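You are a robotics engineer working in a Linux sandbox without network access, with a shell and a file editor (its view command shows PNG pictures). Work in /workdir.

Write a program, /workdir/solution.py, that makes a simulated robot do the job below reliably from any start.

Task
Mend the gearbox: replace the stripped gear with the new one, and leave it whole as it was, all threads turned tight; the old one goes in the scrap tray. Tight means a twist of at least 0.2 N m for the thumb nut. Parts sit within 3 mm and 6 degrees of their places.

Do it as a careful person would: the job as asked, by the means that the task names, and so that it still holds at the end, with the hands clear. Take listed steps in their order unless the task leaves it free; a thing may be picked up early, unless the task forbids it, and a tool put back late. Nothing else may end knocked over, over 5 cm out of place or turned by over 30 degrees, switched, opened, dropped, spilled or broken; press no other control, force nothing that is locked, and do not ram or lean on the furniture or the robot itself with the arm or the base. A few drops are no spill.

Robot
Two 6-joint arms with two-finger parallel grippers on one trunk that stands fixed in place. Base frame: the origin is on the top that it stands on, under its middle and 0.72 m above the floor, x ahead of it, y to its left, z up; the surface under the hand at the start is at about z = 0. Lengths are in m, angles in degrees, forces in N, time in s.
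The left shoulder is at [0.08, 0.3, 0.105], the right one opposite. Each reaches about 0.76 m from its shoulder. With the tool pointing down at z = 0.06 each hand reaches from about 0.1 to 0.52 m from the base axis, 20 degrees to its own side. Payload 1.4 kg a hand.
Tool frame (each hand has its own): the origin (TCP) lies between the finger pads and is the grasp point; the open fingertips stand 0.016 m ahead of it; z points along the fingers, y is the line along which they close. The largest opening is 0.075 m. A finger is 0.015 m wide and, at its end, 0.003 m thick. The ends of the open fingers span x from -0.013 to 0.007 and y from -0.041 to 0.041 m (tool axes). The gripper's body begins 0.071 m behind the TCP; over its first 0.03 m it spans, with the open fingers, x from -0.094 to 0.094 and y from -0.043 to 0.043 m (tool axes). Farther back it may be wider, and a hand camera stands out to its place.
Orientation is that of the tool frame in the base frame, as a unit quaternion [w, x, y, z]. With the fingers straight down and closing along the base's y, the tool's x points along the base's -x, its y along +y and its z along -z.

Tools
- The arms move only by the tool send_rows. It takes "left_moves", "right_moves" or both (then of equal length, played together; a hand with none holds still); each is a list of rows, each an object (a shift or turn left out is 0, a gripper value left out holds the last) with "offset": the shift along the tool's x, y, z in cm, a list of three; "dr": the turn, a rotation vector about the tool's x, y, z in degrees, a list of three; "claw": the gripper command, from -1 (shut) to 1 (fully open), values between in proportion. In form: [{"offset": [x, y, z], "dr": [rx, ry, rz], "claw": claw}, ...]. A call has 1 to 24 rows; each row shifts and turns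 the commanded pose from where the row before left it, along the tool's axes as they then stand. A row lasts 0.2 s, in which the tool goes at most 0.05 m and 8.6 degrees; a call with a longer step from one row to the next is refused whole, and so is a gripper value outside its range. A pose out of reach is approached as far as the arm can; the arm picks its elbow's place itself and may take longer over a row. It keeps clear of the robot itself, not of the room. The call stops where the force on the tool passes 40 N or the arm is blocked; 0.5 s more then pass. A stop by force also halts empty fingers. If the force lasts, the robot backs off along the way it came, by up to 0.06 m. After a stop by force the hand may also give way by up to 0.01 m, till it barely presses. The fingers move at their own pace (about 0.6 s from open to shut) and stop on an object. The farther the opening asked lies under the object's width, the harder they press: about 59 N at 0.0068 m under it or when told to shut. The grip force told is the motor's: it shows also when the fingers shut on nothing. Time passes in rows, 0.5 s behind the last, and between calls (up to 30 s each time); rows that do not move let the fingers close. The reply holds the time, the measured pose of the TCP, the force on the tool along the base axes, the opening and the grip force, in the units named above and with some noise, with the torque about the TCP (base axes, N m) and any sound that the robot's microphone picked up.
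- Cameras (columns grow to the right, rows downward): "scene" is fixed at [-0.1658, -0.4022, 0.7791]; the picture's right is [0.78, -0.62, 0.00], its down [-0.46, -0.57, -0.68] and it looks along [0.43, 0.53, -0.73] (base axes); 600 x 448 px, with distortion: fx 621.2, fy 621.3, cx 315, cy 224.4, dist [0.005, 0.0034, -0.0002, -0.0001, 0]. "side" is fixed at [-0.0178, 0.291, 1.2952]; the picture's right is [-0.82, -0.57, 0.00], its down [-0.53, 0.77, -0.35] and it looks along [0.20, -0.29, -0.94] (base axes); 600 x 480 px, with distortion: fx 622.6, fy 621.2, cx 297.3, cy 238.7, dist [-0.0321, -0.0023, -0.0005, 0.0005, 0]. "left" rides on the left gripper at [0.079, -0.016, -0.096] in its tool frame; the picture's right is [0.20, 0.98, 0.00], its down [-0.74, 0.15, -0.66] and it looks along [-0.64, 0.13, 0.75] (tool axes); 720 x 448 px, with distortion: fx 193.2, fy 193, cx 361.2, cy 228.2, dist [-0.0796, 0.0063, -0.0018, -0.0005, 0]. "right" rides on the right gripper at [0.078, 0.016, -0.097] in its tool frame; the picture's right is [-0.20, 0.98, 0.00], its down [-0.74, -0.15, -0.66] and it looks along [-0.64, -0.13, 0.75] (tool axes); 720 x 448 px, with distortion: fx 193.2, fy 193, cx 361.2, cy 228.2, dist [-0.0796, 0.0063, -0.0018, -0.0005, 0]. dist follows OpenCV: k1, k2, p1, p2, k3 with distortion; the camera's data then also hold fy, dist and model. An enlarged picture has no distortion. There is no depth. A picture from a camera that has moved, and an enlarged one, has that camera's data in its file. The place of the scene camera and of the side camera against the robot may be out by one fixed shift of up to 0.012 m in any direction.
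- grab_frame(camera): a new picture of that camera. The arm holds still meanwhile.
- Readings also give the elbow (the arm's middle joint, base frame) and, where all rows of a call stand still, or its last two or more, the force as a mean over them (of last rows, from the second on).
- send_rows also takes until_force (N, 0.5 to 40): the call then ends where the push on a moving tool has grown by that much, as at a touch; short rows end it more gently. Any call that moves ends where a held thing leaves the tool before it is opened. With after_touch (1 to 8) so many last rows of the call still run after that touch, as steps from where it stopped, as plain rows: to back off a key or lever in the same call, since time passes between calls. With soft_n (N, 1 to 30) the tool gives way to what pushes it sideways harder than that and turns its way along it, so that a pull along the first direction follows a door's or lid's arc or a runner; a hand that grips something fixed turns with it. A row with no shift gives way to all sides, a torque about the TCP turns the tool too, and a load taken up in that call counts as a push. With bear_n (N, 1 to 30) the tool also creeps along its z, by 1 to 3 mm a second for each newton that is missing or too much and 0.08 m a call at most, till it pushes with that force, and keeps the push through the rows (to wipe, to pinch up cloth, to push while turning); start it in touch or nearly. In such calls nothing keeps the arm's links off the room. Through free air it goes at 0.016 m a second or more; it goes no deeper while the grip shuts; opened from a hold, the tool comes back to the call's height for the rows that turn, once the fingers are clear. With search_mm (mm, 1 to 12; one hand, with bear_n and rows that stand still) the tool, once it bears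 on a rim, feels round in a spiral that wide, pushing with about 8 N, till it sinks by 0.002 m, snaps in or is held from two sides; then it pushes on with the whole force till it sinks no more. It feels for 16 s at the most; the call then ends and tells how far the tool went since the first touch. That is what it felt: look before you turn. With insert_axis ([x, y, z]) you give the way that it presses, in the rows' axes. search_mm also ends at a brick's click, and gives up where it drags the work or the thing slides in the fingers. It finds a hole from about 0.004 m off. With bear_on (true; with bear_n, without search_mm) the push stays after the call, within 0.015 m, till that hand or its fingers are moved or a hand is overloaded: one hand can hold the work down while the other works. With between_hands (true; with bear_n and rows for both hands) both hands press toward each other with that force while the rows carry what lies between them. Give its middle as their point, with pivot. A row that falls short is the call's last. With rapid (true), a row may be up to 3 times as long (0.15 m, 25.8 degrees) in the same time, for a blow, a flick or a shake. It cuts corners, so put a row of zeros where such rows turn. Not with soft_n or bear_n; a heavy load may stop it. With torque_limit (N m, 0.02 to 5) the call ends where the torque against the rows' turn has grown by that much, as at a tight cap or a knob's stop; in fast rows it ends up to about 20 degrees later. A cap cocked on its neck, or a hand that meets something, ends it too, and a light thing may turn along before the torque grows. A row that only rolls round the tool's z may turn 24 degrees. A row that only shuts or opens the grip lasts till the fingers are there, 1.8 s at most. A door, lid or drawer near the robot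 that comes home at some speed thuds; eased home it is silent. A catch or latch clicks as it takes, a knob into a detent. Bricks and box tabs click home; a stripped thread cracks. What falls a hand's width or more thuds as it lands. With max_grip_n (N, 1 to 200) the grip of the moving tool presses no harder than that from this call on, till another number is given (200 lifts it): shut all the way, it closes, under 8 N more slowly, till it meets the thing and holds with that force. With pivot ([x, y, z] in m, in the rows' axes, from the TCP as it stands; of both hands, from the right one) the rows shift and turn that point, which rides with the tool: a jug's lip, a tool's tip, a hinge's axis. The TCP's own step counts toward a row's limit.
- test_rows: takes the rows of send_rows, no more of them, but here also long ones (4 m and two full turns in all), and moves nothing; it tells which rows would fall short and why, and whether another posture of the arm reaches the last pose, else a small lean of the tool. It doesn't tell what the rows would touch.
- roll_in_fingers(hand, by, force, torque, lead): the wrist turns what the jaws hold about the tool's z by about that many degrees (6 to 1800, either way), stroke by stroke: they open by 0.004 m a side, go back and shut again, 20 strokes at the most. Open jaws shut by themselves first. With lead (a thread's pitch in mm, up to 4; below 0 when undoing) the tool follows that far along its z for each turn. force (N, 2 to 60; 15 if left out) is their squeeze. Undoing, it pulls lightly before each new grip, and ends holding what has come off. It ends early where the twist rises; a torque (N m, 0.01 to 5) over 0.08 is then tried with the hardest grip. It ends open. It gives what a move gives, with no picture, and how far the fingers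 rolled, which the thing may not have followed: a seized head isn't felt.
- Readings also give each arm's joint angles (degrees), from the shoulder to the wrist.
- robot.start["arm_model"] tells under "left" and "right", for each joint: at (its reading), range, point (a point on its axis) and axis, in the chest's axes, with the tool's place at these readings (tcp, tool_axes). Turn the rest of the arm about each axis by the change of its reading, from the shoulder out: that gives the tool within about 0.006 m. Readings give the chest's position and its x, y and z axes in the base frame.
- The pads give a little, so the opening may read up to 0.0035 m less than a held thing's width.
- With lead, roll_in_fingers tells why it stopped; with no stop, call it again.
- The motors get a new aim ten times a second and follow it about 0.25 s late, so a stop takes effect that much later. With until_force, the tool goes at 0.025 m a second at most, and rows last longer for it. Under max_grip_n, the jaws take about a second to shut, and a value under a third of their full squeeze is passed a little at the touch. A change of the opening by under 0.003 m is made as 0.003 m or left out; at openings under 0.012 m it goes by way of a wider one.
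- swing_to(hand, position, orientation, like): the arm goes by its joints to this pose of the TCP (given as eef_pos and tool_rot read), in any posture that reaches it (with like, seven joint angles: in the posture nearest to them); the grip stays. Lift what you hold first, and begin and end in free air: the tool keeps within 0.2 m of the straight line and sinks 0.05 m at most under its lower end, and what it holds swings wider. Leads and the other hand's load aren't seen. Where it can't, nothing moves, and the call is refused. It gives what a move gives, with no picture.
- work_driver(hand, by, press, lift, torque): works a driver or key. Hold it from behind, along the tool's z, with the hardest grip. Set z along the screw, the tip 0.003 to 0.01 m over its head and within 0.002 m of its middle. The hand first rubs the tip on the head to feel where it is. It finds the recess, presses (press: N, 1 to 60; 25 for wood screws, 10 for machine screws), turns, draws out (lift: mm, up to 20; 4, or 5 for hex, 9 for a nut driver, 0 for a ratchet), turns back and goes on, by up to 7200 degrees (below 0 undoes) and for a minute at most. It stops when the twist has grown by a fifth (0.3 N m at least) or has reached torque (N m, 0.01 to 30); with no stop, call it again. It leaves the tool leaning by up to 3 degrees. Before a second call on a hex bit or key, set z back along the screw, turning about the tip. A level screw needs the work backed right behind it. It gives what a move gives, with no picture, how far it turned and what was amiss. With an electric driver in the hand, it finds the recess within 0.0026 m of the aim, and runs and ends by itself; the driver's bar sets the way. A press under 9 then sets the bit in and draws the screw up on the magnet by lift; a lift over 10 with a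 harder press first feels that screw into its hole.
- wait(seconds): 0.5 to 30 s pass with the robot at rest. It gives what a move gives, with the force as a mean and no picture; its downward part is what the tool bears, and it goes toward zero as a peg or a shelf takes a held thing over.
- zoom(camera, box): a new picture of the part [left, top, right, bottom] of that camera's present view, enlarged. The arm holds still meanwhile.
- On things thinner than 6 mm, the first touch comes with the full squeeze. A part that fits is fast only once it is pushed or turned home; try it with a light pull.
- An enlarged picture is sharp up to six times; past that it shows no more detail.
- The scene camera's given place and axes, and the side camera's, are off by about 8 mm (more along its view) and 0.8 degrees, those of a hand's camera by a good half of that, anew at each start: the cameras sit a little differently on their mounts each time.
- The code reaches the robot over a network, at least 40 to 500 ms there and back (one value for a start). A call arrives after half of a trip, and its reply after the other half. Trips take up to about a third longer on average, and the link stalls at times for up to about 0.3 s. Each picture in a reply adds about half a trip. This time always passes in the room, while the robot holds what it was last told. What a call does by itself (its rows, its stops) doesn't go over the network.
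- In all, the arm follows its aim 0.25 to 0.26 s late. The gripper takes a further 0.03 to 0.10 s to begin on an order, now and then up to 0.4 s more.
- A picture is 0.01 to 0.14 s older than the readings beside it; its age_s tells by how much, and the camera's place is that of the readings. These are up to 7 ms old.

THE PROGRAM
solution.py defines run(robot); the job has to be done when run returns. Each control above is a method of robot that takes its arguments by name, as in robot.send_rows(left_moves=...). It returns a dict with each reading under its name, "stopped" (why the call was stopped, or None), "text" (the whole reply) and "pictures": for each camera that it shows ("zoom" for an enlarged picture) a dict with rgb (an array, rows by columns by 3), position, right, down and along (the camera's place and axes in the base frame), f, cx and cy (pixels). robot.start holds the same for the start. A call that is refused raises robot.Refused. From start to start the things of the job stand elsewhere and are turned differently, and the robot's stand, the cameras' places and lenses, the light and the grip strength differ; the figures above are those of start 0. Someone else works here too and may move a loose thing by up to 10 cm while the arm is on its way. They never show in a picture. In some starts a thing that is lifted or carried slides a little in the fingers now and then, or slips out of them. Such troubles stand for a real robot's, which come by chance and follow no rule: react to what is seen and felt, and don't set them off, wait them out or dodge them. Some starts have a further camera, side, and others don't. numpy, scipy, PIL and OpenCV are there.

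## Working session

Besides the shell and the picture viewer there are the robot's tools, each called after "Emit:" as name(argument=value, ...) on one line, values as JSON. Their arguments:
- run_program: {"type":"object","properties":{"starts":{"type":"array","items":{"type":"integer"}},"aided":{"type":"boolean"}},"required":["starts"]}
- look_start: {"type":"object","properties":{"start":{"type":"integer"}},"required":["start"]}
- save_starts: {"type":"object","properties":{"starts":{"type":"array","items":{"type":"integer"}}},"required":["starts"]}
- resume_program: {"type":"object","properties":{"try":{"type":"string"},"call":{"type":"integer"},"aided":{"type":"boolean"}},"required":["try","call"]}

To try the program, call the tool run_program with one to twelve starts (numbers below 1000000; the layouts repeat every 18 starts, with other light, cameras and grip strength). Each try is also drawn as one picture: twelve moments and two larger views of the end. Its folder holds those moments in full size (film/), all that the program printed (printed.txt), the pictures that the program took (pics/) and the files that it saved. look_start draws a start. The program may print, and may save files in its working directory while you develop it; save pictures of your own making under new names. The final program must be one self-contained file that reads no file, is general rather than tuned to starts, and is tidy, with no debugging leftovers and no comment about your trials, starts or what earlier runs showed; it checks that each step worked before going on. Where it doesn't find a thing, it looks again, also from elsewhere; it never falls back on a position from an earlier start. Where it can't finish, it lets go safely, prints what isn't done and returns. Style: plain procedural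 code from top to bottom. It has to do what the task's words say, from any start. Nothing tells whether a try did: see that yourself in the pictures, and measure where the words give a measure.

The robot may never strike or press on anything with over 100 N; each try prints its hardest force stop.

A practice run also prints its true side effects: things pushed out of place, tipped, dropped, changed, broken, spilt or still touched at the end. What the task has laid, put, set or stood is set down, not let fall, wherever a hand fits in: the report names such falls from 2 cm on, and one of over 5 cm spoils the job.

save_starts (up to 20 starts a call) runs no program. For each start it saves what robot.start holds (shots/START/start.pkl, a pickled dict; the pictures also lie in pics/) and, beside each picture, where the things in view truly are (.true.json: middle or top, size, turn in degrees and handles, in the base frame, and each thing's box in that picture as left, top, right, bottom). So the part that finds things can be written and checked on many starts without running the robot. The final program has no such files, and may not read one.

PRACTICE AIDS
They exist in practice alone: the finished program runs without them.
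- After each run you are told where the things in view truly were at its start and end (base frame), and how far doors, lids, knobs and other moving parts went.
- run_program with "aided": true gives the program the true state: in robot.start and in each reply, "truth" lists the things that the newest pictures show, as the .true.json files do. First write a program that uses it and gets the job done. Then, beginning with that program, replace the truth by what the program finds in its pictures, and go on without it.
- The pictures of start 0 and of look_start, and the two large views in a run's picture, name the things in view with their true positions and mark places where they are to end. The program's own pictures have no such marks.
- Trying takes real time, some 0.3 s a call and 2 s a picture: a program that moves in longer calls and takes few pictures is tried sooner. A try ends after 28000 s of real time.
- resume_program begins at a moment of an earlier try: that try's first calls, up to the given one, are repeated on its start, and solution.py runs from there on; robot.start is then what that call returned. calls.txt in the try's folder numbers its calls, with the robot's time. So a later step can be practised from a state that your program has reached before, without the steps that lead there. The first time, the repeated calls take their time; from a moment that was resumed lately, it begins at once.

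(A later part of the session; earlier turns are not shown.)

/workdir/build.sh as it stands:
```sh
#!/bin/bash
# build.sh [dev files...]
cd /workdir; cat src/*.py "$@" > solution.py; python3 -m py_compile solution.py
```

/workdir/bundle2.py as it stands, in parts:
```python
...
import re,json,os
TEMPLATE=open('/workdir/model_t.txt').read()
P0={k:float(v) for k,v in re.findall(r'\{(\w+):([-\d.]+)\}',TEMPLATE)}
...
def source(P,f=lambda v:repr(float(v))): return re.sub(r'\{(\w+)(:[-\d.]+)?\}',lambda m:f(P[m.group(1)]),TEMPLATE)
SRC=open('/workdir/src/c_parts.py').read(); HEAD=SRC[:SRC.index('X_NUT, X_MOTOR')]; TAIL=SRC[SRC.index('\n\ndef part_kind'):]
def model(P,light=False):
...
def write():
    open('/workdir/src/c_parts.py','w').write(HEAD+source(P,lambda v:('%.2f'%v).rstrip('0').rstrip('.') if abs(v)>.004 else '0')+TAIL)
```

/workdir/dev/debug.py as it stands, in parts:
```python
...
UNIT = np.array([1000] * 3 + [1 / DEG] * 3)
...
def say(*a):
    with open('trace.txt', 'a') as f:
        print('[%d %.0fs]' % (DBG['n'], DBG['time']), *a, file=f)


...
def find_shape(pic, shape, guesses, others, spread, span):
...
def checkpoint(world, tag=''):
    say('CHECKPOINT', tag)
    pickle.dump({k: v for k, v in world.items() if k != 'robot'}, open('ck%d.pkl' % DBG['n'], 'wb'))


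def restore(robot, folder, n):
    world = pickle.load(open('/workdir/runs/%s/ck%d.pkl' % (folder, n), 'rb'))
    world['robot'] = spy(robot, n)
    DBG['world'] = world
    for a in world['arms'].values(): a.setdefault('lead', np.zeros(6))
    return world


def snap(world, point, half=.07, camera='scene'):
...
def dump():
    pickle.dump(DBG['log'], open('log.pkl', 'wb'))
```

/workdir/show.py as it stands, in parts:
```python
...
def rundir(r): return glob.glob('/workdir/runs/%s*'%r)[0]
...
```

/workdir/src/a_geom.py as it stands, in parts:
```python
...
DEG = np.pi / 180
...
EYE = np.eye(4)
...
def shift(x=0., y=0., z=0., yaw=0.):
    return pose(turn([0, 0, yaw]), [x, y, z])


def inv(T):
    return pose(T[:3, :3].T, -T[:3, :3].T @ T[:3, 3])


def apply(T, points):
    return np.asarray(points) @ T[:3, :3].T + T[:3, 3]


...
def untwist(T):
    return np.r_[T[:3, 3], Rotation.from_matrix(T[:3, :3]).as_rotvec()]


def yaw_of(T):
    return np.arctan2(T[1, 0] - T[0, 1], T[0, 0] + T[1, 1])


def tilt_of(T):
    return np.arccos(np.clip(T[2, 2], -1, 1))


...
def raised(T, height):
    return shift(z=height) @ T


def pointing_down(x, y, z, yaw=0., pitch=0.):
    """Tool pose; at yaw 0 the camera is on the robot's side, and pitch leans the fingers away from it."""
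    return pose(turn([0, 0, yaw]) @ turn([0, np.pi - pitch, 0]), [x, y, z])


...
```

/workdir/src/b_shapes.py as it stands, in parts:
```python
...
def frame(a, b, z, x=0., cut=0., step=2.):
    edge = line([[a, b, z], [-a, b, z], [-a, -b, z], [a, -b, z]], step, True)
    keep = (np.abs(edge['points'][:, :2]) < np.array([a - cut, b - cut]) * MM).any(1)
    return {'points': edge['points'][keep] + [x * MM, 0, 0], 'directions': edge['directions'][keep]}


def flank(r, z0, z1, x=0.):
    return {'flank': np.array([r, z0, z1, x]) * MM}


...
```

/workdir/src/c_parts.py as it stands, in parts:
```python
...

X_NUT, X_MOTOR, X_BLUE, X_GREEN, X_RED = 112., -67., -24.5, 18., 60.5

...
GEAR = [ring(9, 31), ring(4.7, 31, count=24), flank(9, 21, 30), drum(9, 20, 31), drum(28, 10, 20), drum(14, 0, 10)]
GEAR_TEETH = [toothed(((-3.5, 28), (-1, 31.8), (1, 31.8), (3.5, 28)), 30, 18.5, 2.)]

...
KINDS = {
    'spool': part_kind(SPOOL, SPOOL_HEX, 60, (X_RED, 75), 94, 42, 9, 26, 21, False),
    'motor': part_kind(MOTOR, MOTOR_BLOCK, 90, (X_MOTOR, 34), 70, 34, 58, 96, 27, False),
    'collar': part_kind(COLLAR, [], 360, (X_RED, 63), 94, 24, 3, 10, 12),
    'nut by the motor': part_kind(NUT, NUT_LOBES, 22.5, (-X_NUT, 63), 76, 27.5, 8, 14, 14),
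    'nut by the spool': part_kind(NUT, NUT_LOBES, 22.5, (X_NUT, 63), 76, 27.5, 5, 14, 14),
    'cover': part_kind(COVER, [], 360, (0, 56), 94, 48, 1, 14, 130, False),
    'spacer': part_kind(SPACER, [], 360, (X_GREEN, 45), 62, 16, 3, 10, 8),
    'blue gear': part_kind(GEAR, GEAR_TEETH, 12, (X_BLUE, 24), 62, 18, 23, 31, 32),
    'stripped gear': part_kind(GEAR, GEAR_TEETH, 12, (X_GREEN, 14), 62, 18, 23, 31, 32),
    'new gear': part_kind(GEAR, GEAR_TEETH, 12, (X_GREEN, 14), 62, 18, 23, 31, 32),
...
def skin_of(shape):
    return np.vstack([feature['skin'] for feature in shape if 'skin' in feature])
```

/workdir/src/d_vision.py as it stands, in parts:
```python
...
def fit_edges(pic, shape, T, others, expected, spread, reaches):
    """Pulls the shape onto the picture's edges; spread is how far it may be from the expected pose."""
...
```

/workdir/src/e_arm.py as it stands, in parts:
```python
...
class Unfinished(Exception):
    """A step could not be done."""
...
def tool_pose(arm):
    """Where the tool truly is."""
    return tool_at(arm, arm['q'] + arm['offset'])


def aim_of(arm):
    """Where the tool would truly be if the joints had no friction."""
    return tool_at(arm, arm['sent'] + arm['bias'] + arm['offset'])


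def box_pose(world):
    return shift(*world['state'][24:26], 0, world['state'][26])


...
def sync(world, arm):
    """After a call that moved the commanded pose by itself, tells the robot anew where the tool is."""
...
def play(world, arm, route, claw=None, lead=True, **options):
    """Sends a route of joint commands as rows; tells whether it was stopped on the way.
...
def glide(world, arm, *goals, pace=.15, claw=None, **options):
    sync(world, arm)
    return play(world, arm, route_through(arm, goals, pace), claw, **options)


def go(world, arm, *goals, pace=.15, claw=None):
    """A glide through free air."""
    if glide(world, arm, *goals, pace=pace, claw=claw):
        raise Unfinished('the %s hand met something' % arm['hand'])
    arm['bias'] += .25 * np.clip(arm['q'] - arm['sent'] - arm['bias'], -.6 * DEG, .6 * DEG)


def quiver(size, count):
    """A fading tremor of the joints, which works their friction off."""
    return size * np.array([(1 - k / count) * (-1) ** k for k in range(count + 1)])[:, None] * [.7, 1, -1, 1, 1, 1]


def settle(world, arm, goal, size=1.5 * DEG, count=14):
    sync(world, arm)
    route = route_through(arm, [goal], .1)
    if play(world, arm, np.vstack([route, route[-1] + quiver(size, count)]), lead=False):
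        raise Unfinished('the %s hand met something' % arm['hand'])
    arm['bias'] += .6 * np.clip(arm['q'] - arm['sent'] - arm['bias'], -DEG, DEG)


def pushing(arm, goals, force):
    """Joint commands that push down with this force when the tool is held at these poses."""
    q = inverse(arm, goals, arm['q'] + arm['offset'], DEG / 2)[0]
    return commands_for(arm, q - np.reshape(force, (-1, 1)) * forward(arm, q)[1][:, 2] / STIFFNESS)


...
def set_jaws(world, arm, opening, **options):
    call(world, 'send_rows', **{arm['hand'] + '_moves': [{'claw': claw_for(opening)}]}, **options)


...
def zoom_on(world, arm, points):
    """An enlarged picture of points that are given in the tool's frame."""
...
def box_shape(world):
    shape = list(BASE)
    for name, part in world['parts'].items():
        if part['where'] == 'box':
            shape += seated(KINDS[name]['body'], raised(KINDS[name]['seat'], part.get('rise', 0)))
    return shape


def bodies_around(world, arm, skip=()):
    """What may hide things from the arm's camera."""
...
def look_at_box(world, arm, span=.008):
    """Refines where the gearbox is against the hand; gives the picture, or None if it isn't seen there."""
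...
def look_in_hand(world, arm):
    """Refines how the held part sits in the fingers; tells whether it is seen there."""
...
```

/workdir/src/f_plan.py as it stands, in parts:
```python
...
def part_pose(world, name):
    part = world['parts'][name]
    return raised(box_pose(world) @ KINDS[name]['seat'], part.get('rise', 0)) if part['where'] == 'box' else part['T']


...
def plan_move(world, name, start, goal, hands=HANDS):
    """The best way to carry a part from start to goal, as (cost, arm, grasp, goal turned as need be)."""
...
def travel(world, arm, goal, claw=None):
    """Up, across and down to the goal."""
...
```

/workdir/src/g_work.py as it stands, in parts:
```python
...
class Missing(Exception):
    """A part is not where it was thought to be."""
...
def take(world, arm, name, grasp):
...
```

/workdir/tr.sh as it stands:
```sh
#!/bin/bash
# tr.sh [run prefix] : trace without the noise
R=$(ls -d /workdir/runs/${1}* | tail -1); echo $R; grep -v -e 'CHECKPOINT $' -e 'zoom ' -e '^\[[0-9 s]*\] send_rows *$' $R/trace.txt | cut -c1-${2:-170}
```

View /workdir/start0/pics/000_scene.png

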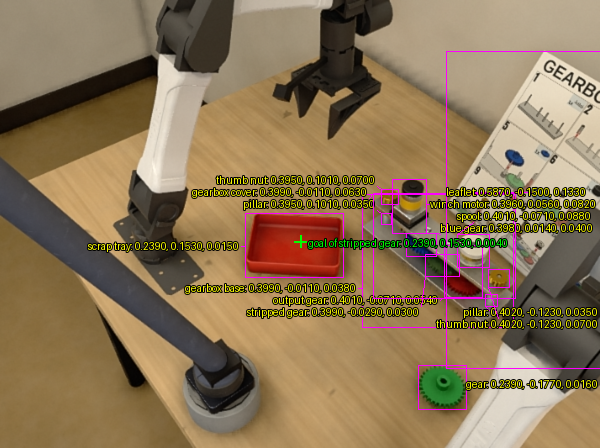

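```bash
cd /workdir && python3 - <<'E'
import re
t=open('model_t.txt').read()
t=t.replace("frame({ba0:130}, {bb0:40}, 0), ","").replace(" flank({tr:7.3}, 64, 73, X_RED),","")
t=t.replace("{xm:-67}, {xb:-24.5}, {xg:18}, {xr:60.5}","-67., -24.5, 18., 60.5")
t=t[:t.index("GEAR_TEETH")].rstrip()
open('model_t.txt','w').write(t+'\n')
b=open('bundle2.py').read()
b=b.replace("('%.2f'%v).rstrip('0').rstrip('.') if abs(v)>.004 else '0')+TAIL)","('%.1f'%v).rstrip('0').rstrip('.') if abs(v)>.05 else '0')+TAIL)")
open('bundle2.py','w').write(b)
c=open('src/c_parts.py').read()
c=c.replace("GEAR, GEAR_TEETH, 12, (X_BLUE, 24), 62","GEAR, [], 360, (X_BLUE, 24), 64").replace("GEAR, GEAR_TEETH, 12, (X_GREEN, 14), 62","GEAR, [], 360, (X_GREEN, 14), 64")
c=c.replace("(X_GREEN, 45), 62","(X_GREEN, 45), 64").replace("63), 76,","63), 77,").replace(", 94, ",", 94.5, ")
open('src/c_parts.py','w').write(c)
E
python3 -c "
exec(open('/workdir/bundle2.py').read()); write()"; cat src/c_parts.py | head -75; ls runs runs/013_start4 | head -40
```

```text
# ---------------------------------------------------------------- the parts
# The gearbox's x axis runs from the motor to the spool; each part's origin is the middle of its foot.

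X_NUT, X_MOTOR, X_BLUE, X_GREEN, X_RED = 112., -67., -24.5, 18., 60.5


def toothed(profile, count, z, step):
    """An outline that repeats a profile of (angle in degrees, radius) count times."""
    corners = [[r * np.cos(a), r * np.sin(a), z] for k in range(count)
               for a, r in ((angle * DEG + 2 * np.pi * k / count, r) for angle, r in profile)]
    return line(corners, step, True)


BASE = [frame(129.6, 39.6, 14.3), slab(130, 40, 0, 14),
        ring(27.6, 23.1, X_RED, 72), drum(27.3, 14, 22.4, X_RED), flank(8.8, 26, 53, X_RED),
        drum(8.9, 22, 55, X_RED), drum(7.3, 55, 74.5, X_RED), drum(5.8, 75, 93, X_RED),
        ring(8, 24.2, X_BLUE, 24), drum(8, 14, 24, X_BLUE)]
for x_pin in (-X_NUT, X_NUT):
    BASE += [flank(8, 16, 54, x_pin), ring(7.9, 56.7, x_pin, 32), ring(4.2, 56.7, x_pin, 24),
             ring(2, 76.7, x_pin, 16), drum(7.9, 14, 56, x_pin), drum(2.7, 56, 76, x_pin)]
for x_pin in (X_BLUE, X_GREEN):
    BASE += [ring(3, 63.7, x_pin, 20), ring(4.1, 62.1, x_pin, 24), flank(4, 26, 60, x_pin),
             drum(4, 14, 62.4, x_pin)]
SHAFT_HEX = [line(circle(4.2, 94.5, count=6), 1., True), line(circle(6.3, 92, count=6), 1., True)]
SHAFT_HEX += [line([corner, corner + [0, 0, 14]], 1.5) for corner in circle(6.3, 77, count=6)]

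COVER = [frame(127.8, 23.7, 7.4, cut=4.6), frame(127.9, 24.1, 0.9, cut=4.6), slab(128, 24, 0.4, 7.2),
         frame(23.5, 23.5, 14.1, X_MOTOR, 3), frame(23.4, 23.4, 7.4, X_MOTOR, 3),
         slab(22.6, 22.6, 7, 13.8, X_MOTOR), ring(8.7, 7.5, X_RED, 32),
         ring(5.5, 7.5, X_BLUE, 24), ring(5.5, 7.5, X_GREEN, 24)]
SPOOL = [ring(21, 25.7, count=64), ring(21.1, 18.6), ring(21.1, 0.6), drum(21, 19, 25.4), drum(21, 0.5, 3.5),
         drum(17, 3.5, 19)]
SPOOL_HEX = [line(circle(6.8, 25.7, count=6), 1., True)]
MOTOR = [ring(16.6, 93.1), flank(17.1, 50, 91), ring(17.1, 85.8), ring(17.1, 75.1), ring(17.1, 57.4),
         drum(16.6, 47, 92.8), drum(17, 47, 92), slab(18.7, 18.7, 29, 46.5), drum(14, 0, 29)]
MOTOR_BLOCK = [frame(18.2, 18.2, 47.5, cut=2)]
COLLAR = [ring(11.9, 10), ring(11.8, 0.7), ring(8.4, 10.5), flank(11.8, 1.5, 9), drum(11.9, 0.8, 9.9)]
SPACER = [ring(8.1, 9.7), ring(8.1, 0.4), ring(5.3, 10.3, count=32), flank(8, 1.5, 9), drum(7.9, 0.7, 10.2)]
NUT = [ring(3.2, 14.6, count=24), drum(12.2, 3, 13.9)]
NUT_LOBES = [toothed(((0, 13.1), (7, 11.9), (15.5, 11.9)), 16, 14.6, 1.2)]
GEAR = [ring(9, 30.8), ring(5.3, 31.4, count=32), flank(8.8, 21, 30), ring(27.6, 19.3, count=120),
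        drum(8.9, 19, 30.8), drum(27.3, 10, 18.8), drum(14, 0, 10)]


def part_kind(body, detail, period, seat, entry, width, tip, height, radius, free=True):
    """detail: edges that repeat every period degrees; seat: x and z in the gearbox; entry: height of its
    foot when it comes clear; width and tip: where it is gripped; free: any turn about z will do."""
    return {'body': body, 'detail': detail, 'period': period * DEG, 'seat': shift(seat[0] * MM, 0, seat[1] * MM),
            'entry': entry * MM, 'width': width * MM, 'tip': tip * MM, 'height': height * MM,
            'radius': radius * MM, 'free': free}


KINDS = {
    'spool': part_kind(SPOOL, SPOOL_HEX, 60, (X_RED, 75), 94.5, 42, 9, 26, 21, False),
    'motor': part_kind(MOTOR, MOTOR_BLOCK, 90, (X_MOTOR, 34), 70, 34, 58, 96, 27, False),
    'collar': part_kind(COLLAR, [], 360, (X_RED, 63), 94.5, 24, 3, 10, 12),
    'nut by the motor': part_kind(NUT, NUT_LOBES, 22.5, (-X_NUT, 63), 77, 27.5, 8, 14, 14),
    'nut by the spool': part_kind(NUT, NUT_LOBES, 22.5, (X_NUT, 63), 77, 27.5, 5, 14, 14),
    'cover': part_kind(COVER, [], 360, (0, 56), 94.5, 48, 1, 14, 130, False),
    'spacer': part_kind(SPACER, [], 360, (X_GREEN, 45), 64, 16, 3, 10, 8),
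    'blue gear': part_kind(GEAR, [], 360, (X_BLUE, 24), 64, 18, 23, 31, 32),
    'stripped gear': part_kind(GEAR, [], 360, (X_GREEN, 14), 64, 18, 23, 31, 32),
    'new gear': part_kind(GEAR, [], 360, (X_GREEN, 14), 64, 18, 23, 31, 32),
}


def seated(shape, seat):
    """A part's shape in the gearbox's frame."""
    move = seat[:3, 3]
    moved = []
    for feature in shape:
        feature = dict(feature)
        for key in ('points', 'skin'):
runs:
002_start2
003_start1
003_start4
004_start3
005_start3
006_start6
007_start4
008_start21
008_start22
008_start24
009_start4
010_start4
012_start23
013_start4

runs/013_start4:
calls.txt
ck212.pkl
ck292.pkl
ck310.pkl
ck337.pkl
ck354.pkl
ck380.pkl
ck390.pkl
film
film.png
log.pkl
p0205.png
p0212.png
p0214.png
p0217.png
p0221.png
p0228.png
p0235.png
p0242.png
p0249.png
p0256.png
p0262.png
p0269.png
```

```bash
cd /workdir && cat > src/h_fit.py <<'E'


# ---------------------------------------------------------------- fitting a part into the gearbox

def over_seat(world, arm, spin, height):
    """The tool pose that holds the part this high over its seat, turned by spin."""
    name = arm['holds']
    return box_pose(world) @ KINDS[name]['seat'] @ shift(z=height, yaw=spin) @ inv(world['parts'][name]['in hand'])


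def off_seat(world, arm):
    """The held part's pose against its seat."""
    name = arm['holds']
    return inv(box_pose(world) @ KINDS[name]['seat']) @ tool_pose(arm) @ world['parts'][name]['in hand']


def line_up(world, arm, spin, height):
    """Holds the part squarely over its seat."""
    for attempt in range(5):
        if not look_at_box(world, arm):
            raise Missing('gearbox')
        if attempt == 0 and not look_in_hand(world, arm):
            raise Missing(arm['holds'])
        miss = untwist(shift(yaw=-spin) @ off_seat(world, arm))
        say('line up', arm['holds'], miss * UNIT)
        if np.linalg.norm(miss[:2]) < .0008 and np.linalg.norm(miss[3:]) < 1.2 * DEG:
            return
        settle(world, arm, over_seat(world, arm, spin, height))


def bear_down(world, arm, spins, force, tremor=0.):
    """Pushes the held part down where it is, while turning it through these spins."""
    sync(world, arm)
    height = off_seat(world, arm)[2, 3]
    route = pushing(arm, [over_seat(world, arm, spin, height) for spin in spins], force)
    if tremor:
        route = route + quiver(tremor, len(route) - 1)
    play(world, arm, route, lead=not tremor)
    say('bear', np.max(force), untwist(off_seat(world, arm)) * UNIT, arm['force'])
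    return off_seat(world, arm)[2, 3]


def lower_to(world, arm, spin, end):
    """Lowers the held part step by step; gives the height over its seat at which it stopped."""
    while True:
        aim = max(end, off_seat(world, arm)[2, 3] - .011)
        glide(world, arm, over_seat(world, arm, spin, aim), pace=.02)
        height = off_seat(world, arm)[2, 3]
        say('lower', aim * 1000, untwist(shift(yaw=-spin) @ off_seat(world, arm)) * UNIT, arm['force'])
        if aim == end or height - aim > .004:
            return height


def slide_on(world, arm, spin, end=0.):
    """Brings the held part over its pin or into its hole, and down to the height end."""
    kind = KINDS[arm['holds']]
    entry = kind['entry'] - kind['seat'][2, 3]
    travel(world, arm, over_seat(world, arm, spin, entry + .008))
    for _ in range(4):
        line_up(world, arm, spin, entry + .005)
        height = lower_to(world, arm, spin, end - .003)
        for _ in range(4):
            if height < end + .0015 or height > entry - .002:
                break
            swing = 8 * DEG * np.sin(np.linspace(0, 2 * np.pi, 17))
            if bear_down(world, arm, spin + swing, 5., .5 * DEG) < height - .0015:
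                height = lower_to(world, arm, spin, end - .003)
        if height < entry - .002:
            return height
        glide(world, arm, over_seat(world, arm, spin, entry + .006), pace=.03)
    raise Unfinished('the %s does not go on' % arm['holds'])


def let_go(world, arm):
    name = arm['holds']
    part, kind = world['parts'][name], KINDS[name]
    glide(world, arm, tool_pose(arm), pace=.05)
    part['where'], part['rise'], arm['holds'] = 'box', 0., None
    set_jaws(world, arm, kind['width'] + .016)
    go(world, arm, raised(aim_of(arm), kind['height'] - kind['tip'] + .012), pace=.06)


def rise_seen(world, arm, name):
    """How high a part stands over its seat, as the camera sees it."""
    kind = KINDS[name]
    pic = zoom_on(world, arm, apply(inv(tool_pose(arm)) @ box_pose(world), skin_of(box_shape(world))))
    world['parts'][name]['where'] = 'checked'
    rest = box_shape(world)
    world['parts'][name]['where'] = 'box'
    guess = inv(tool_pose(arm) @ arm['mount']) @ box_pose(world)
    others = bodies_around(world, arm, ['box'])
    box = find_shape(pic, rest, [guess], others + [(kind['body'], guess @ kind['seat'])], [.004] * 3 + [.02] * 3, .004)['T']
    fits = [fit_edges(pic, kind['body'], raised_on(box @ kind['seat'], z), others + [(rest, box)], box @ kind['seat'],
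                      [.0004, .0004, .02, .01, .01, .01], (5, 3)) for z in (0, .002, .004, .007, .01, .014)]
    best = max(fits, key=lambda fit: fit['good'])
    say('rise', name, [(round((inv(box @ kind['seat']) @ f['T'])[2, 3] * 1000, 1), round(f['share'], 2)) for f in fits])
    return (inv(box @ kind['seat']) @ best['T'])[2, 3]


def raised_on(T, z):
    return T @ shift(z=z)
E
cat > dev/x7.py <<'E'


def run(robot):
    try:
        world = restore(robot, '013_start4', 390)
        for n, p in world['parts'].items():
            if p['where'] == 'table':
                p['T'] = shift(*p['T'][:3, 3], yaw_of(p['T']))
            p['rise'] = 0.
            say(n, p['where'], p.get('T', EYE)[:3, 3] * 1000, yaw_of(p.get('T', EYE)) / DEG)
        for name in ('new gear', 'blue gear', 'spacer', 'cover'):
            seat = box_pose(world) @ KINDS[name]['seat']
            cost, arm, G, goal = plan_move(world, name, part_pose(world, name), seat, ['right'])
            spin = yaw_of(inv(seat) @ goal)
            say('PLAN', name, cost, yaw_of(G @ inv(pointing_down(0, 0, 0))) / DEG, tilt_of(G @ inv(pointing_down(0, 0, 0))) / DEG, spin / DEG)
            take(world, arm, name, G)
            checkpoint(world, 'holding ' + name)
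            h = slide_on(world, arm, spin)
            say('HEIGHT', h * 1000)
            bear_down(world, arm, [spin] * 8, 6., .4 * DEG)
            snap(world, tool_pose(arm)[:3, 3] - [0, 0, .01])
            let_go(world, arm)
            look_at_box(world, arm)
            rise_seen(world, arm, name)
            checkpoint(world, name)
    except Exception:
        import traceback; say(traceback.format_exc())
    finally:
        dump()
E
./build.sh dev/debug.py dev/x7.py
```

```text
(no output)
```

Emit:
resume_program(try="013_start4", call=390)

```text
start 4: the program ran to its end; ended at 836 s after 130 calls; force stops 0; side effects: none; picture: runs/014_start4/film.png
truly, at the start (base frame, m): gearbox base middle [0.316, -0.17, 0.038], turned -76.0 degrees; output gear middle [0.331, -0.228, 0.054], turned -76.0 degrees; spacer middle [0.31, -0.146, 0.019], turned -76.0 degrees; gear middle [0.176, -0.063, 0.016], turned 59.0 degrees; blue gear middle [0.31, -0.146, 0.04], turned -76.0 degrees; pillar middle [0.289, -0.061, 0.035], turned -76.0 degrees; pillar middle [0.344, -0.279, 0.035], turned -76.0 degrees; gearbox cover middle [0.316, -0.17, 0.063], turned -76.0 degrees; shaft collar middle [0.331, -0.228, 0.068], turned -76.0 degrees; thumb nut middle [0.289, -0.061, 0.07], turned -76.0 degrees; thumb nut middle [0.344, -0.279, 0.07], turned -76.0 degrees; winch motor middle [0.3, -0.105, 0.082], turned -76.0 degrees; spool middle [0.331, -0.228, 0.088], turned -76.0 degrees; stripped gear middle [0.321, -0.187, 0.03], turned -76.0 degrees; scrap tray top [0.324, 0.16, 0.004], turned -87.0 degrees; scrap tray middle [0.324, 0.16, 0.015], turned -87.0 degrees
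truly, at the end (base frame, m): gearbox base middle [0.316, -0.17, 0.038], turned -75.0 degrees; output gear middle [0.332, -0.227, 0.054], turned -75.0 degrees; gear middle [0.321, -0.187, 0.03], turned -12.0 degrees; blue gear middle [0.31, -0.146, 0.04], turned -81.0 degrees; spacer middle [0.321, -0.187, 0.05], turned -75.0 degrees; pillar middle [0.287, -0.062, 0.035], turned -75.0 degrees; pillar middle [0.346, -0.278, 0.035], turned -75.0 degrees; gearbox cover middle [0.368, -0.54, 0.007], turned 4.0 degrees; shaft collar middle [0.307, -0.42, 0.005], turned 0.0 degrees; thumb nut middle [0.265, -0.348, 0.007], turned -109.0 degrees; winch motor middle [0.236, -0.468, 0.048], turned -8.0 degrees; spool middle [0.376, -0.388, 0.013], turned -34.0 degrees; stripped gear middle [0.264, 0.06, 0.02], turned -12.0 degrees; scrap tray top [0.324, 0.16, 0.004], turned -87.0 degrees; scrap tray middle [0.324, 0.16, 0.015], turned -87.0 degrees
```

```bash
cd /workdir && ./tr.sh 014 190
```

```text
/workdir/runs/014_start4
[390 0s] spool table [ 361.6  -389.48   -0.31] -0.1606465468493921
[390 0s] motor table [ 220.27 -468.64   -1.62] -9.843020550915147
[390 0s] collar table [ 291.77 -422.23   -0.59] -0.2734789264538176
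[390 0s] nut by the motor table [ 203.42 -396.31    2.61] 121.08547979747834
[390 0s] nut by the spool table [ 251.8  -350.18    2.49] -177.44717259779804
[390 0s] cover table [ 348.01 -543.94   -1.48] 0.30819824105311927
[390 0s] spacer table [ 240.7  -287.62    1.53] 0.157335913869312
[390 0s] blue gear table [ 191.29 -206.05    3.37] 0.13124766145180058
[390 0s] stripped gear table [260.84  58.41  20.06] 0.10358636237513401
[390 0s] new gear table [176. -63.   0.] 0.0
[390 0s] PLAN new gear 3.0776862403188554 119.99999999999999 0.0 0.0
[393 664s]   fit look_at_part:new gear p393 share 0.61 good 118 [-7.14 -0.04  3.12  0.32  0.06 -0.  ]
[393 664s] reach new gear 0.02 [ 6.41  0.78  2.72 -0.06  0.32 -0.24]
[395 665s]   fit look_at_part:new gear p395 share 0.61 good 120 [-0.39  0.13  0.17  0.32  0.05 -0.  ]
[395 665s] reach new gear 0.02 [ 3.75  5.67  0.61 -0.28  0.37  0.11]
[397 666s]   fit look_at_part:new gear p397 share 0.62 good 121 [ 0.16 -0.22  0.28  0.36  0.1  -0.  ]
[397 666s] reach new gear 0.02 [ 3.42  5.27  0.28 -0.2   0.32  0.05]
[399 668s]   fit look_at_part:new gear p399 share 0.61 good 119 [ 0.25 -0.47 -0.08  0.24  0.12 -0.  ]
[399 668s] reach new gear 0.02 [ 3.08  5.17  0.3  -0.27  0.26  0.16]
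[402 670s]   fit look_at_part:new gear p402 share 0.63 good 117 [ 0.43  0.18 -0.21  0.35  0.16 -0.  ]
[402 670s] reach new gear 0 [ 2.9   2.64  0.22 -0.09  0.06 -0.17]
[404 672s]   fit look_at_part:new gear p404 share 0.61 good 112 [ 0.45 -0.34 -0.08  0.24  0.18 -0.  ]
[404 672s] reach new gear 0 [ 2.63  2.44  2.74 -0.38  0.33 -0.06]
[406 673s]   fit look_at_part:new gear p406 share 0.63 good 118 [-0.1   0.4   0.17  0.46  0.08 -0.  ]
[406 673s] reach new gear 0 [ 1.06  1.03  2.22 -0.12 -0.06 -0.1 ]
[409 677s] lifted [ 0.56  1.24  0.61  0.09  0.04 -0.21] [ 0.6  0.  -1.4] 0.017
[410 677s]   fit look_in_hand:new gear p410 share 0.67 good 101 [-1.56 -1.02  0.3  -0.07  0.56 -0.  ]
[410 677s] CHECKPOINT holding new gear
[412 682s]   fit look_at_box p412 share 0.77 good 615 [ 0.01 -1.84  1.49  0.07  0.07 -0.12]
[413 682s]   fit look_in_hand:new gear p413 share 0.71 good 107 [-0.01  0.08 -0.06  0.09 -0.03  0.  ]
[413 682s] line up new gear [ 1.8   9.05 60.49  0.79 -0.1  -0.01]
[415 687s]   fit look_at_box p415 share 0.76 good 591 [-0.97 -0.82  0.45 -0.02  0.04  0.19]
[415 687s] line up new gear [ 0.15  7.1  54.28  0.31  0.08 -0.02]
[417 691s]   fit look_at_box p417 share 0.73 good 552 [ 0.1  -0.36  0.15  0.01 -0.03 -0.01]
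[417 691s] line up new gear [-0.18  2.86 54.49  0.09  0.1  -0.15]
[419 696s]   fit look_at_box p419 share 0.72 good 537 [-0.18  0.44  0.29  0.16  0.02  0.  ]
[419 696s] line up new gear [ 0.3   0.45 54.95 -0.04 -0.13  0.14]
[420 698s] lower 43.95280065003608 [-0.04 -0.01 46.45 -0.03 -0.01  0.01] [ 0.7 -0.1  1.3]
[421 699s] lower 35.451767918471695 [ 0.09  0.13 36.53 -0.03  0.01 -0.14] [-0.7 -0.4  1.4]
[422 700s] lower 25.5326310007617 [-0.41 -0.23 25.92 -0.15  0.06 -0.08] [0.4 0.1 0.5]
[423 702s] lower 14.915466681736651 [-0.85 -0.54 15.42 -0.26  0.04  0.04] [0.3 0.3 1.8]
[424 703s] lower 4.418017024950763 [-0.54 -0.53  5.75 -0.26  0.06 -0.04] [2.1 1.4 1.1]
[425 704s] lower -3.0 [-0.32 -0.59 -0.28 -0.23  0.05 -0.07] [-0.5 -0.2  4.8]
[425 704s] HEIGHT -0.2761771386072531
[426 706s] bear 6.0 [-0.64 -0.52 -0.44 -0.22  0.16 -0.08] [-2.3 -1.1  3. ]
[427 706s]   snap scene
[431 710s]   fit look_at_box p431 share 0.72 good 729 [ 0.55 -1.63  0.83 -0.17 -0.05 -0.13]
[432 710s]   fit rise_seen p432 share 0.75 good 616 [-0.01 -0.04 -0.08  0.12  0.01 -0.  ]
[432 710s] rise new gear [(np.float64(0.0), np.float64(0.78)), (np.float64(-0.0), np.float64(0.78)), (np.float64(-0.0), np.float64(0.78)), (np.float64(4.0), np.float64(0.31)), (np.float64(8.
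[432 710s] CHECKPOINT new gear
[432 710s] PLAN blue gear 2.2355637140282343 90.0 0.0 0.0
[434 715s]   fit look_at_part:blue gear p434 share 0.65 good 125 [ 2.19  4.13 -1.67  0.04  0.1   0.  ]
[434 715s] reach blue gear 0.02 [ 8.13  1.97 -1.41 -0.28 -0.08 -0.01]
[436 716s]   fit look_at_part:blue gear p436 share 0.66 good 130 [ 0.36  0.16 -0.09 -0.07  0.01 -0.  ]
[436 716s] reach blue gear 0.02 [ 3.1   1.09  1.34 -0.48  0.27 -0.02]
[439 719s]   fit look_at_part:blue gear p439 share 0.66 good 124 [ 0.38  0.79  0.87  0.05 -0.04 -0.  ]
[439 719s] reach blue gear 0 [ 2.22  0.29 -0.16 -0.2  -0.01  0.11]
[442 723s] lifted [-0.3  -0.95 -0.43  0.47 -0.13 -0.  ] [ 0.3  0.2 -2.4] 0.0166
[443 723s]   fit look_in_hand:blue gear p443 share 0.61 good 91 [-1.55 -1.03 -0.59 -0.15 -0.09  0.  ]
[443 723s] CHECKPOINT holding blue gear
[445 728s]   fit look_at_box p445 share 0.72 good 635 [-1.34 -0.28 -0.04  0.03  0.31 -0.12]
[446 728s]   fit look_in_hand:blue gear p446 share 0.65 good 96 [-0.02  0.1  -0.05  0.12  0.1   0.  ]
[446 728s] line up blue gear [-4.49  1.92 49.24  0.85  0.16  0.11]
[448 733s]   fit look_at_box p448 share 0.71 good 615 [-0.95 -0.28  0.61  0.02 -0.11  0.34]
[448 733s] line up blue gear [-1.55  1.06 43.91  0.11 -0.12 -0.45]
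[450 738s]   fit look_at_box p450 share 0.73 good 622 [ 0.03 -0.48 -0.05 -0.05 -0.   -0.08]
[450 738s] line up blue gear [-1.3   0.29 45.42  0.13  0.03  0.48]
[452 742s]   fit look_at_box p452 share 0.70 good 595 [ 0.04  0.43  0.15  0.12 -0.    0.05]
[452 742s] line up blue gear [-0.49 -1.1  43.87 -0.29 -0.06 -0.01]
[454 747s]   fit look_at_box p454 share 0.71 good 614 [-0.67 -0.39 -0.18 -0.07  0.04 -0.03]
[454 747s] line up blue gear [-1.03  1.38 45.47  0.26  0.14 -0.12]
[456 753s] lower 34.295919048817474 [ 0.69 -0.02 33.47  0.15 -0.06 -0.14] [-2.3 -0.6  0. ]
[457 755s] lower 22.46783901912343 [ 0.74  0.24 23.75  0.1  -0.08 -0.15] [1.3 2.3 2. ]
[458 756s] lower 12.752384913312747 [ 1.1   0.01 13.71  0.14 -0.05 -0.23] [-0.3  0.2 -0.5]
[459 757s] lower 2.712496814425886 [ 0.94  0.19  8.04  0.07 -0.05 -0.22] [ 0.2 -0.4  4.8]
[460 761s] bear 5.0 [-0.18 -0.69  0.1  -0.72 -0.01 -1.26] [-0.5 -0.5 -0.4]
[461 762s] lower -3.0 [-0.97 -0.32  0.1   0.14  0.42 -0.84] [2.4 1.3 2.1]
[461 762s] HEIGHT 0.10406689331069613
[462 765s] bear 6.0 [-0.5  -0.26 -0.63 -0.    0.21 -0.58] [-2.5 -0.5  3.4]
[463 765s]   snap scene
[467 768s]   fit look_at_box p467 share 0.75 good 804 [ 0.35 -1.22  0.67 -0.11  0.08 -0.17]
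[468 768s]   fit rise_seen p468 share 0.77 good 683 [ 0.05 -0.04 -0.06  0.05  0.05  0.03]
[468 768s] rise blue gear [(np.float64(-0.1), np.float64(0.72)), (np.float64(-0.1), np.float64(0.72)), (np.float64(-0.1), np.float64(0.71)), (np.float64(4.4), np.float64(0.26)), (np.float64(
[468 768s] CHECKPOINT blue gear
[468 768s] PLAN spacer 2.939922847908173 90.0 0.0 0.0
[470 774s]   fit look_at_part:spacer p470 share 0.70 good 86 [ 2.44 -1.84 -0.8  -0.11  0.3  -0.  ]
[470 774s] reach spacer 0.019 [ 1.93 -1.94 -1.98 -0.04  0.18 -0.  ]
[473 777s]   fit look_at_part:spacer p473 share 0.61 good 74 [-0.47  1.12 -0.05 -0.19  0.51 -0.  ]
[473 777s] reach spacer 0 [ 3.23 -3.1  -0.43 -0.1   0.24 -0.24]
[475 778s]   fit look_at_part:spacer p475 share 0.60 good 73 [ 0.05  0.22  0.19 -0.15  0.52 -0.  ]
[475 778s] reach spacer 0 [ 1.22 -1.45 -0.03 -0.18  0.24  0.15]
[478 782s] lifted [ 0.43 -0.71  0.78  0.1  -0.02  0.11] [ 0.7 -0.4 -1.4] 0.0148
[479 782s]   fit look_in_hand:spacer p479 share 0.51 good 32 [ 1.37  0.22 -0.14 -0.48  0.07 -0.01]
[479 782s] CHECKPOINT holding spacer
[481 787s]   fit look_at_box p481 share 0.74 good 795 [-0.71 -0.51 -0.51 -0.08  0.02  0.11]
[482 787s]   fit look_in_hand:spacer p482 share 0.72 good 47 [-0.01  0.08 -0.11  0.34  0.65  0.  ]
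[482 787s] line up spacer [-3.42 -1.17 29.2   0.69  0.69 -0.26]
[484 792s]   fit look_at_box p484 share 0.73 good 765 [ 0.16 -0.61  0.39 -0.05  0.03  0.04]
[484 792s] line up spacer [-3.2  -1.52 24.54  0.07  0.25 -0.05]
[486 797s]   fit look_at_box p486 share 0.74 good 790 [ 0.13  0.36  0.09  0.07  0.09 -0.11]
[486 797s] line up spacer [-1.61  0.87 24.52  0.12  0.    0.03]
[488 801s]   fit look_at_box p488 share 0.74 good 786 [-0.91 -0.45 -0.1  -0.07  0.04  0.12]
[488 801s] line up spacer [-0.12 -0.42 24.34  0.05 -0.   -0.06]
[489 803s] lower 13.340497101304024 [-0.01  0.07 15.56  0.31  0.04  0.14] [0.4 0.1 1. ]
[490 804s] lower 4.56304709569931 [-0.09  0.55  6.19  0.42  0.07  0.12] [0.2 0.8 2.2]
[491 806s] lower -3.0 [-0.36  0.63 -0.96  0.28  0.02  0.2 ] [-0.9  0.   3.6]
[491 806s] HEIGHT -0.9643390473609258
[492 808s] bear 6.0 [ 0.07  0.67 -1.14  0.22  0.02  0.1 ] [-1.7 -1.4  2.8]
[493 808s]   snap scene
[497 812s]   fit look_at_box p497 share 0.75 good 858 [-0.43 -0.84  0.58 -0.05 -0.07  0.19]
[498 812s]   fit rise_seen p498 share 0.74 good 773 [ 0.06 -0.07  0.03  0.02 -0.06 -0.01]
[498 812s] rise spacer [(np.float64(-0.4), np.float64(0.89)), (np.float64(-0.3), np.float64(0.89)), (np.float64(-0.4), np.float64(0.85)), (np.float64(9.0), np.float64(0.47)), (np.float64(8.9
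[498 812s] CHECKPOINT spacer
[498 812s] PLAN cover 3.2858425701216745 0.0 0.0 0.0
[500 817s]   fit look_at_part:cover p500 share 0.84 good 445 [-0.73 -6.09 -1.26 -0.73  0.36  0.36]
[500 817s] reach cover 0.025 [-11.18   9.15  -4.74  -0.05  -0.28   0.16]
[502 819s]   fit look_at_part:cover p502 share 0.79 good 343 [-0.19  0.02  0.45 -0.22  0.54 -0.08]
[502 819s] reach cover 0.025 [-9.92  1.28 -0.91  0.09 -0.26 -0.  ]
[504 820s]   fit look_at_part:cover p504 share 0.79 good 344 [-0.18 -0.55  0.35 -0.29  0.48 -0.1 ]
[504 820s] reach cover 0.025 [-10.12   0.49  -0.85   0.22  -0.45   0.05]
[506 822s]   fit look_at_part:cover p506 share 0.79 good 343 [-0.23  0.09 -0.06 -0.25  0.57  0.05]
[506 822s] reach cover 0.025 [-9.47 -0.61 -0.88  0.19 -0.42  0.19]
[509 824s]   fit look_at_part:cover p509 share 0.77 good 329 [ 0.16  0.43 -0.68 -0.5   0.49 -0.07]
[509 824s] reach cover 0 [-6.99 -2.02 -5.21  0.25 -0.48  0.12]
[511 826s]   fit look_at_part:cover p511 share 0.78 good 334 [-0.12  0.02  0.61 -0.57  0.44  0.12]
[511 826s] reach cover 0 [-5.48 -1.46  0.08  0.29 -0.38 -0.18]
[513 827s]   fit look_at_part:cover p513 share 0.78 good 334 [ 0.11  0.06  0.42 -0.56  0.43 -0.02]
[513 827s] reach cover 0 [-5.4  -1.47  0.1   0.27 -0.37 -0.18]
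[515 829s]   fit look_at_part:cover p515 share 0.80 good 342 [-0.1  -0.22  0.14 -0.57  0.43 -0.04]
[515 829s] reach cover 0 [-4.19 -0.54 -0.2   0.24 -0.32 -0.2 ]
[518 833s] lifted [-4.66 -1.88  4.77 -0.01  0.04 -0.13] [-0.8  0.8 -3.7] 0.0477
[519 833s]   fit look_in_hand:cover p519 share 0.75 good 296 [ 0.06  0.43 -0.02 -0.39  0.49  0.04]
[519 833s] CHECKPOINT holding cover
[520 836s] send_rows stopped in row 5 (right hand): the held thing left the tool; the commanded pose is now the measured one stopped in row 5 (right hand): the held thing left the tool; the 
[520 836s] Traceback (most recent call last):
  File "solution.py", line 1276, in run
    h = slide_on(world, arm, spin)
  File "solution.py", line 1121, in slide_on
    travel(world, arm, over_seat(world, arm, spin, entry + .008))
    ~~~~~~^^^^^^^^^^^^^^^^^^^^^^^^^^^^^^^^^^^^^^^^^^^^^^^^^^^^^^^
  File "solution.py", line 897, in travel
    go(world, arm, *stops, goal, claw=claw)
    ~~^^^^^^^^^^^^^^^^^^^^^^^^^^^^^^^^^^^^^
  File "solution.py", line 644, in go
    raise Unfinished('the %s hand met something' % arm['hand'])
<run_path>.Unfinished: the right hand met something
```

```bash
cd /workdir && cat > /tmp/a.py <<'E'
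exec(open('/workdir/show.py').read().split("if __name__")[0])
L=pickle.load(open(rundir('014')+'/log.pkl','rb'))
for e in L:
    if 'fit' in e and e['fit'].startswith(('look_at_part','look_at_box')):
        a=e['arms']['right']; print(e['n'],e['fit'][:22],'q',(a['q']/DEG).round(0),'q-sent',(a['q']-a['sent'])/DEG)
for e in L:
    if e['n'] in (519,520) and 'call' in e: print(e['call'],{k:v for k,v in e['reply'].items() if k.startswith('right') or k in('stopped','time')}); print(e['args'])
E
python3 /tmp/a.py; tail -5 runs/014_start4/calls.txt
```

```text
393 look_at_part:new gear q [ 73.   5. 115.  58.  90. -46.] q-sent [ 1.01 -1.43  1.58 -0.19 -0.   -1.34]
395 look_at_part:new gear q [ 74.   5. 114.  59.  90. -45.] q-sent [ 0.84 -1.18  1.63 -0.12  0.05 -1.17]
397 look_at_part:new gear q [ 74.   4. 114.  59.  90. -45.] q-sent [ 0.81 -1.38  1.72 -0.06  0.09 -1.24]
399 look_at_part:new gear q [ 74.   5. 114.  59.  90. -45.] q-sent [ 0.8  -1.47  1.88 -0.06  0.02 -1.12]
402 look_at_part:new gear q [ 73.   6. 117.  54.  90. -46.] q-sent [ 0.54 -1.47  1.84 -0.24 -0.   -1.61]
404 look_at_part:new gear q [ 73.   7. 117.  54.  90. -46.] q-sent [ 0.47 -1.09  2.03 -0.43 -0.01 -1.61]
406 look_at_part:new gear q [ 73.   7. 117.  54.  90. -46.] q-sent [ 0.56 -1.06  1.85 -0.68 -0.12 -1.58]
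412 look_at_box q [ 26.  11.  95.  71.  91. -17.] q-sent [ 0.1  -0.34 -0.27  0.09  0.11 -1.89]
415 look_at_box q [ 27.  11.  96.  70.  90. -17.] q-sent [ 0.29  0.24  0.12 -0.39 -0.13 -1.95]
417 look_at_box q [ 27.  10.  97.  70.  90. -16.] q-sent [ 0.23  0.2   0.33 -0.44 -0.12 -1.79]
419 look_at_box q [ 27.  10.  98.  70.  90. -16.] q-sent [ 0.32  0.12  0.37 -0.43  0.03 -1.9 ]
431 look_at_box q [ 27.  11. 104.  62.  90. -16.] q-sent [ 0.25  0.11 -0.11 -0.17  0.16 -1.84]
434 look_at_part:blue gear q [ 46. -17. 133.  61.  90. -43.] q-sent [-0.82 -0.31  0.7  -0.35 -0.2  -3.03]
436 look_at_part:blue gear q [ 47. -16. 133.  60.  90. -42.] q-sent [-0.43 -0.03  0.79 -0.22 -0.19 -2.6 ]
439 look_at_part:blue gear q [ 47. -14. 136.  56.  90. -42.] q-sent [-0.59 -0.22  0.45  0.05 -0.23 -2.58]
445 look_at_box q [31. 12. 94. 71. 90. 17.] q-sent [ 0.39 -0.36  0.47 -0.59 -0.27 -1.63]
448 look_at_box q [30. 12. 95. 71. 90. 17.] q-sent [ 0.22 -0.01  0.46 -0.41 -0.04 -1.72]
450 look_at_box q [30. 12. 95. 71. 89. 17.] q-sent [ 0.32 -0.08  0.42 -0.34 -0.06 -2.05]
452 look_at_box q [30. 12. 95. 71. 90. 17.] q-sent [ 0.33  0.03  0.6  -0.38 -0.03 -1.9 ]
454 look_at_box q [30. 12. 95. 71. 89. 17.] q-sent [ 0.37  0.04  0.37 -0.49 -0.2  -1.71]
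467 look_at_box q [ 30.  13. 100.  65.  89.  18.] q-sent [ 0.06  0.23  0.31 -0.61 -0.34 -1.54]
470 look_at_part:spacer q [ 17. -15. 137.  55.  90. -72.] q-sent [-1.    0.94 -0.45 -0.52  0.1  -3.14]
473 look_at_part:spacer q [ 17. -13. 140.  50.  90. -72.] q-sent [-0.63  0.97 -0.42 -0.4   0.13 -2.93]
475 look_at_part:spacer q [ 18. -13. 140.  50.  90. -71.] q-sent [-0.42  1.1  -0.48 -0.33  0.15 -2.33]
481 look_at_box q [ 24.   9. 101.  66.  90.  11.] q-sent [ 0.48  0.16 -0.01 -0.34  0.06 -1.38]
484 look_at_box q [ 24.  10. 101.  66.  91.  11.] q-sent [ 0.34  0.15  0.12 -0.31 -0.19 -1.65]
486 look_at_box q [ 24.  10. 101.  66.  91.  10.] q-sent [ 0.37  0.4  -0.26 -0.36 -0.08 -1.54]
488 look_at_box q [ 23.  10. 101.  66.  91.  10.] q-sent [ 0.4   0.25 -0.05 -0.33 -0.19 -1.6 ]
497 look_at_box q [ 24.  11. 102.  64.  91.  10.] q-sent [ 0.49  0.62 -0.27 -0.26 -0.17 -1.72]
500 look_at_part:cover q [-34.  34.  78.  65.  90. -34.] q-sent [ 1.39  1.6  -2.84  0.89 -0.27 -0.65]
502 look_at_part:cover q [-35.  35.  78.  64.  90. -35.] q-sent [ 1.44  1.86 -2.78  0.73 -0.26 -0.52]
504 look_at_part:cover q [-35.  35.  78.  64.  90. -35.] q-sent [ 1.45  2.03 -2.96  0.66 -0.29 -0.43]
506 look_at_part:cover q [-35.  35.  78.  64.  90. -35.] q-sent [ 1.5   2.17 -2.99  0.75 -0.32 -0.4 ]
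509 look_at_part:cover q [-36.  35.  82.  60.  90. -35.] q-sent [ 1.46  1.86 -3.23  1.38 -0.36 -0.34]
511 look_at_part:cover q [-36.  35.  83.  59.  90. -35.] q-sent [ 1.5   1.89 -2.23  0.56 -0.29 -0.73]
513 look_at_part:cover q [-36.  35.  83.  59.  90. -35.] q-sent [ 1.58  2.11 -2.44  0.59 -0.3  -0.6 ]
515 look_at_part:cover q [-36.  35.  83.  59.  90. -35.] q-sent [ 1.61  1.99 -2.14  0.51 -0.3  -0.6 ]
zoom {'stopped': None}
{'camera': 'right', 'box': [57, 0, 561, 314]}
send_rows {'stopped': 'stopped in row 5 (right hand): the held thing left the tool; the commanded pose is now the measured one', 'time': 836.0, 'right_eef_pos': [0.3637, -0.55, 0.1467], 'right_tool_rot': [0.034, 0.016, 0.999, -0.024], 'right_contact_force': [-0.3, 0.3, -0.1], 'right_torque': [0.02, -0.03, -0.05], 'right_opening': 0.0, 'right_gripper_force': 41.1, 'right_joint angles': [-35.8, 33.4, 0.0, 55.7, 86.2, 90.0, -34.0], 'right_elbow': [0.194, -0.3968, 0.325], "right joints allow a turn about the tool's z of": [160.0, -80.0]}
{'right_moves': [{'offset': [-0.08087, -0.08101, -2.47979], 'dr': [0.01557, -0.01199, -0.00294]}, {'offset': [-0.08447, -0.08393, -2.48507], 'dr': [0.01557, -0.01199, -0.00294]}, {'offset': [-0.08139, -0.07519, -1.78926], 'dr': [-0.61997, 0.88579, -0.01187]}, {'offset': [-0.0941, -0.09153, -2.49963], 'dr': [0.01594, -0.01221, -0.003]}, {'offset': [0.11762, 2.39603, -0.25405], 'dr': [0.39099, -0.6985, 4.38353]}, {'offset': [0.43182, 1.92682, -0.02586], 'dr': [-0.00173, -0.04472, 4.00823]}, {'offset': [0.55389, 1.90203, -0.02884], 'dr': [-0.06321, -0.06951, 4.00857]}, {'offset': [0.67926, 1.86202, -0.03174], 'dr': [-0.10004, -0.07332, 4.0089]}, {'offset': [0.80414, 1.80767, -0.03452], 'dr': [-0.11557, -0.0664, 4.00927]}, {'offset': [0.92526, 1.74539, -0.03723], 'dr': [-0.13145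, -0.05679, 4.00966]}, {'offset': [1.04207, 1.67534, -0.03993], 'dr': [-0.14731, -0.04418, 4.01009]}, {'offset': [1.15405, 1.59779, -0.04264], 'dr': [-0.16262, -0.02831, 4.01056]}, {'offset': [1.26074, 1.51303, -0.04539], 'dr': [-0.17676, -0.00898, 4.01106]}, {'offset': [1.3617, 1.42135, -0.04816], 'dr': [-0.18898, 0.01389, 4.01159]}, {'offset': [1.45652, 1.32307, -0.05095], 'dr': [-0.19842, 0.04023, 4.01215]}, {'offset': [1.54479, 1.21853, -0.0537], 'dr': [-0.20413, 0.06974, 4.01274]}, {'offset': [1.6261, 1.10804, -0.05634], 'dr': [-0.20511, 0.10181, 4.01333]}, {'offset': [1.70004, 0.99196, -0.05876], 'dr': [-0.20046, 0.13552, 4.01392]}, {'offset': [1.76616, 0.87064, -0.06085], 'dr': [-0.18943, 0.16958, 4.01449]}, {'offset': [1.82398, 0.74453, -0.06244], 'dr': [-0.1716, 0.20238, 4.01501]}, {'offset': [1.873, 0.61412, -0.06337], 'dr': [-0.14706, 0.2321, 4.01547]}, {'offset': [1.91276, 0.48005, -0.06349], 'dr': [-0.11645, 0.25688, 4.01584]}, {'offset': [1.943, 0.34521, -0.05903], 'dr': [-0.07323, 0.27451, 4.01592]}, {'offset': [0.02857, -0.1513, 2.13868], 'dr': [-0.0078, 0.0008, 0.00016]}]}
516 830.1 s send_rows
517 831.7 s send_rows
518 833.3 s send_rows
519 833.5 s zoom
520 836.0 s send_rows
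```

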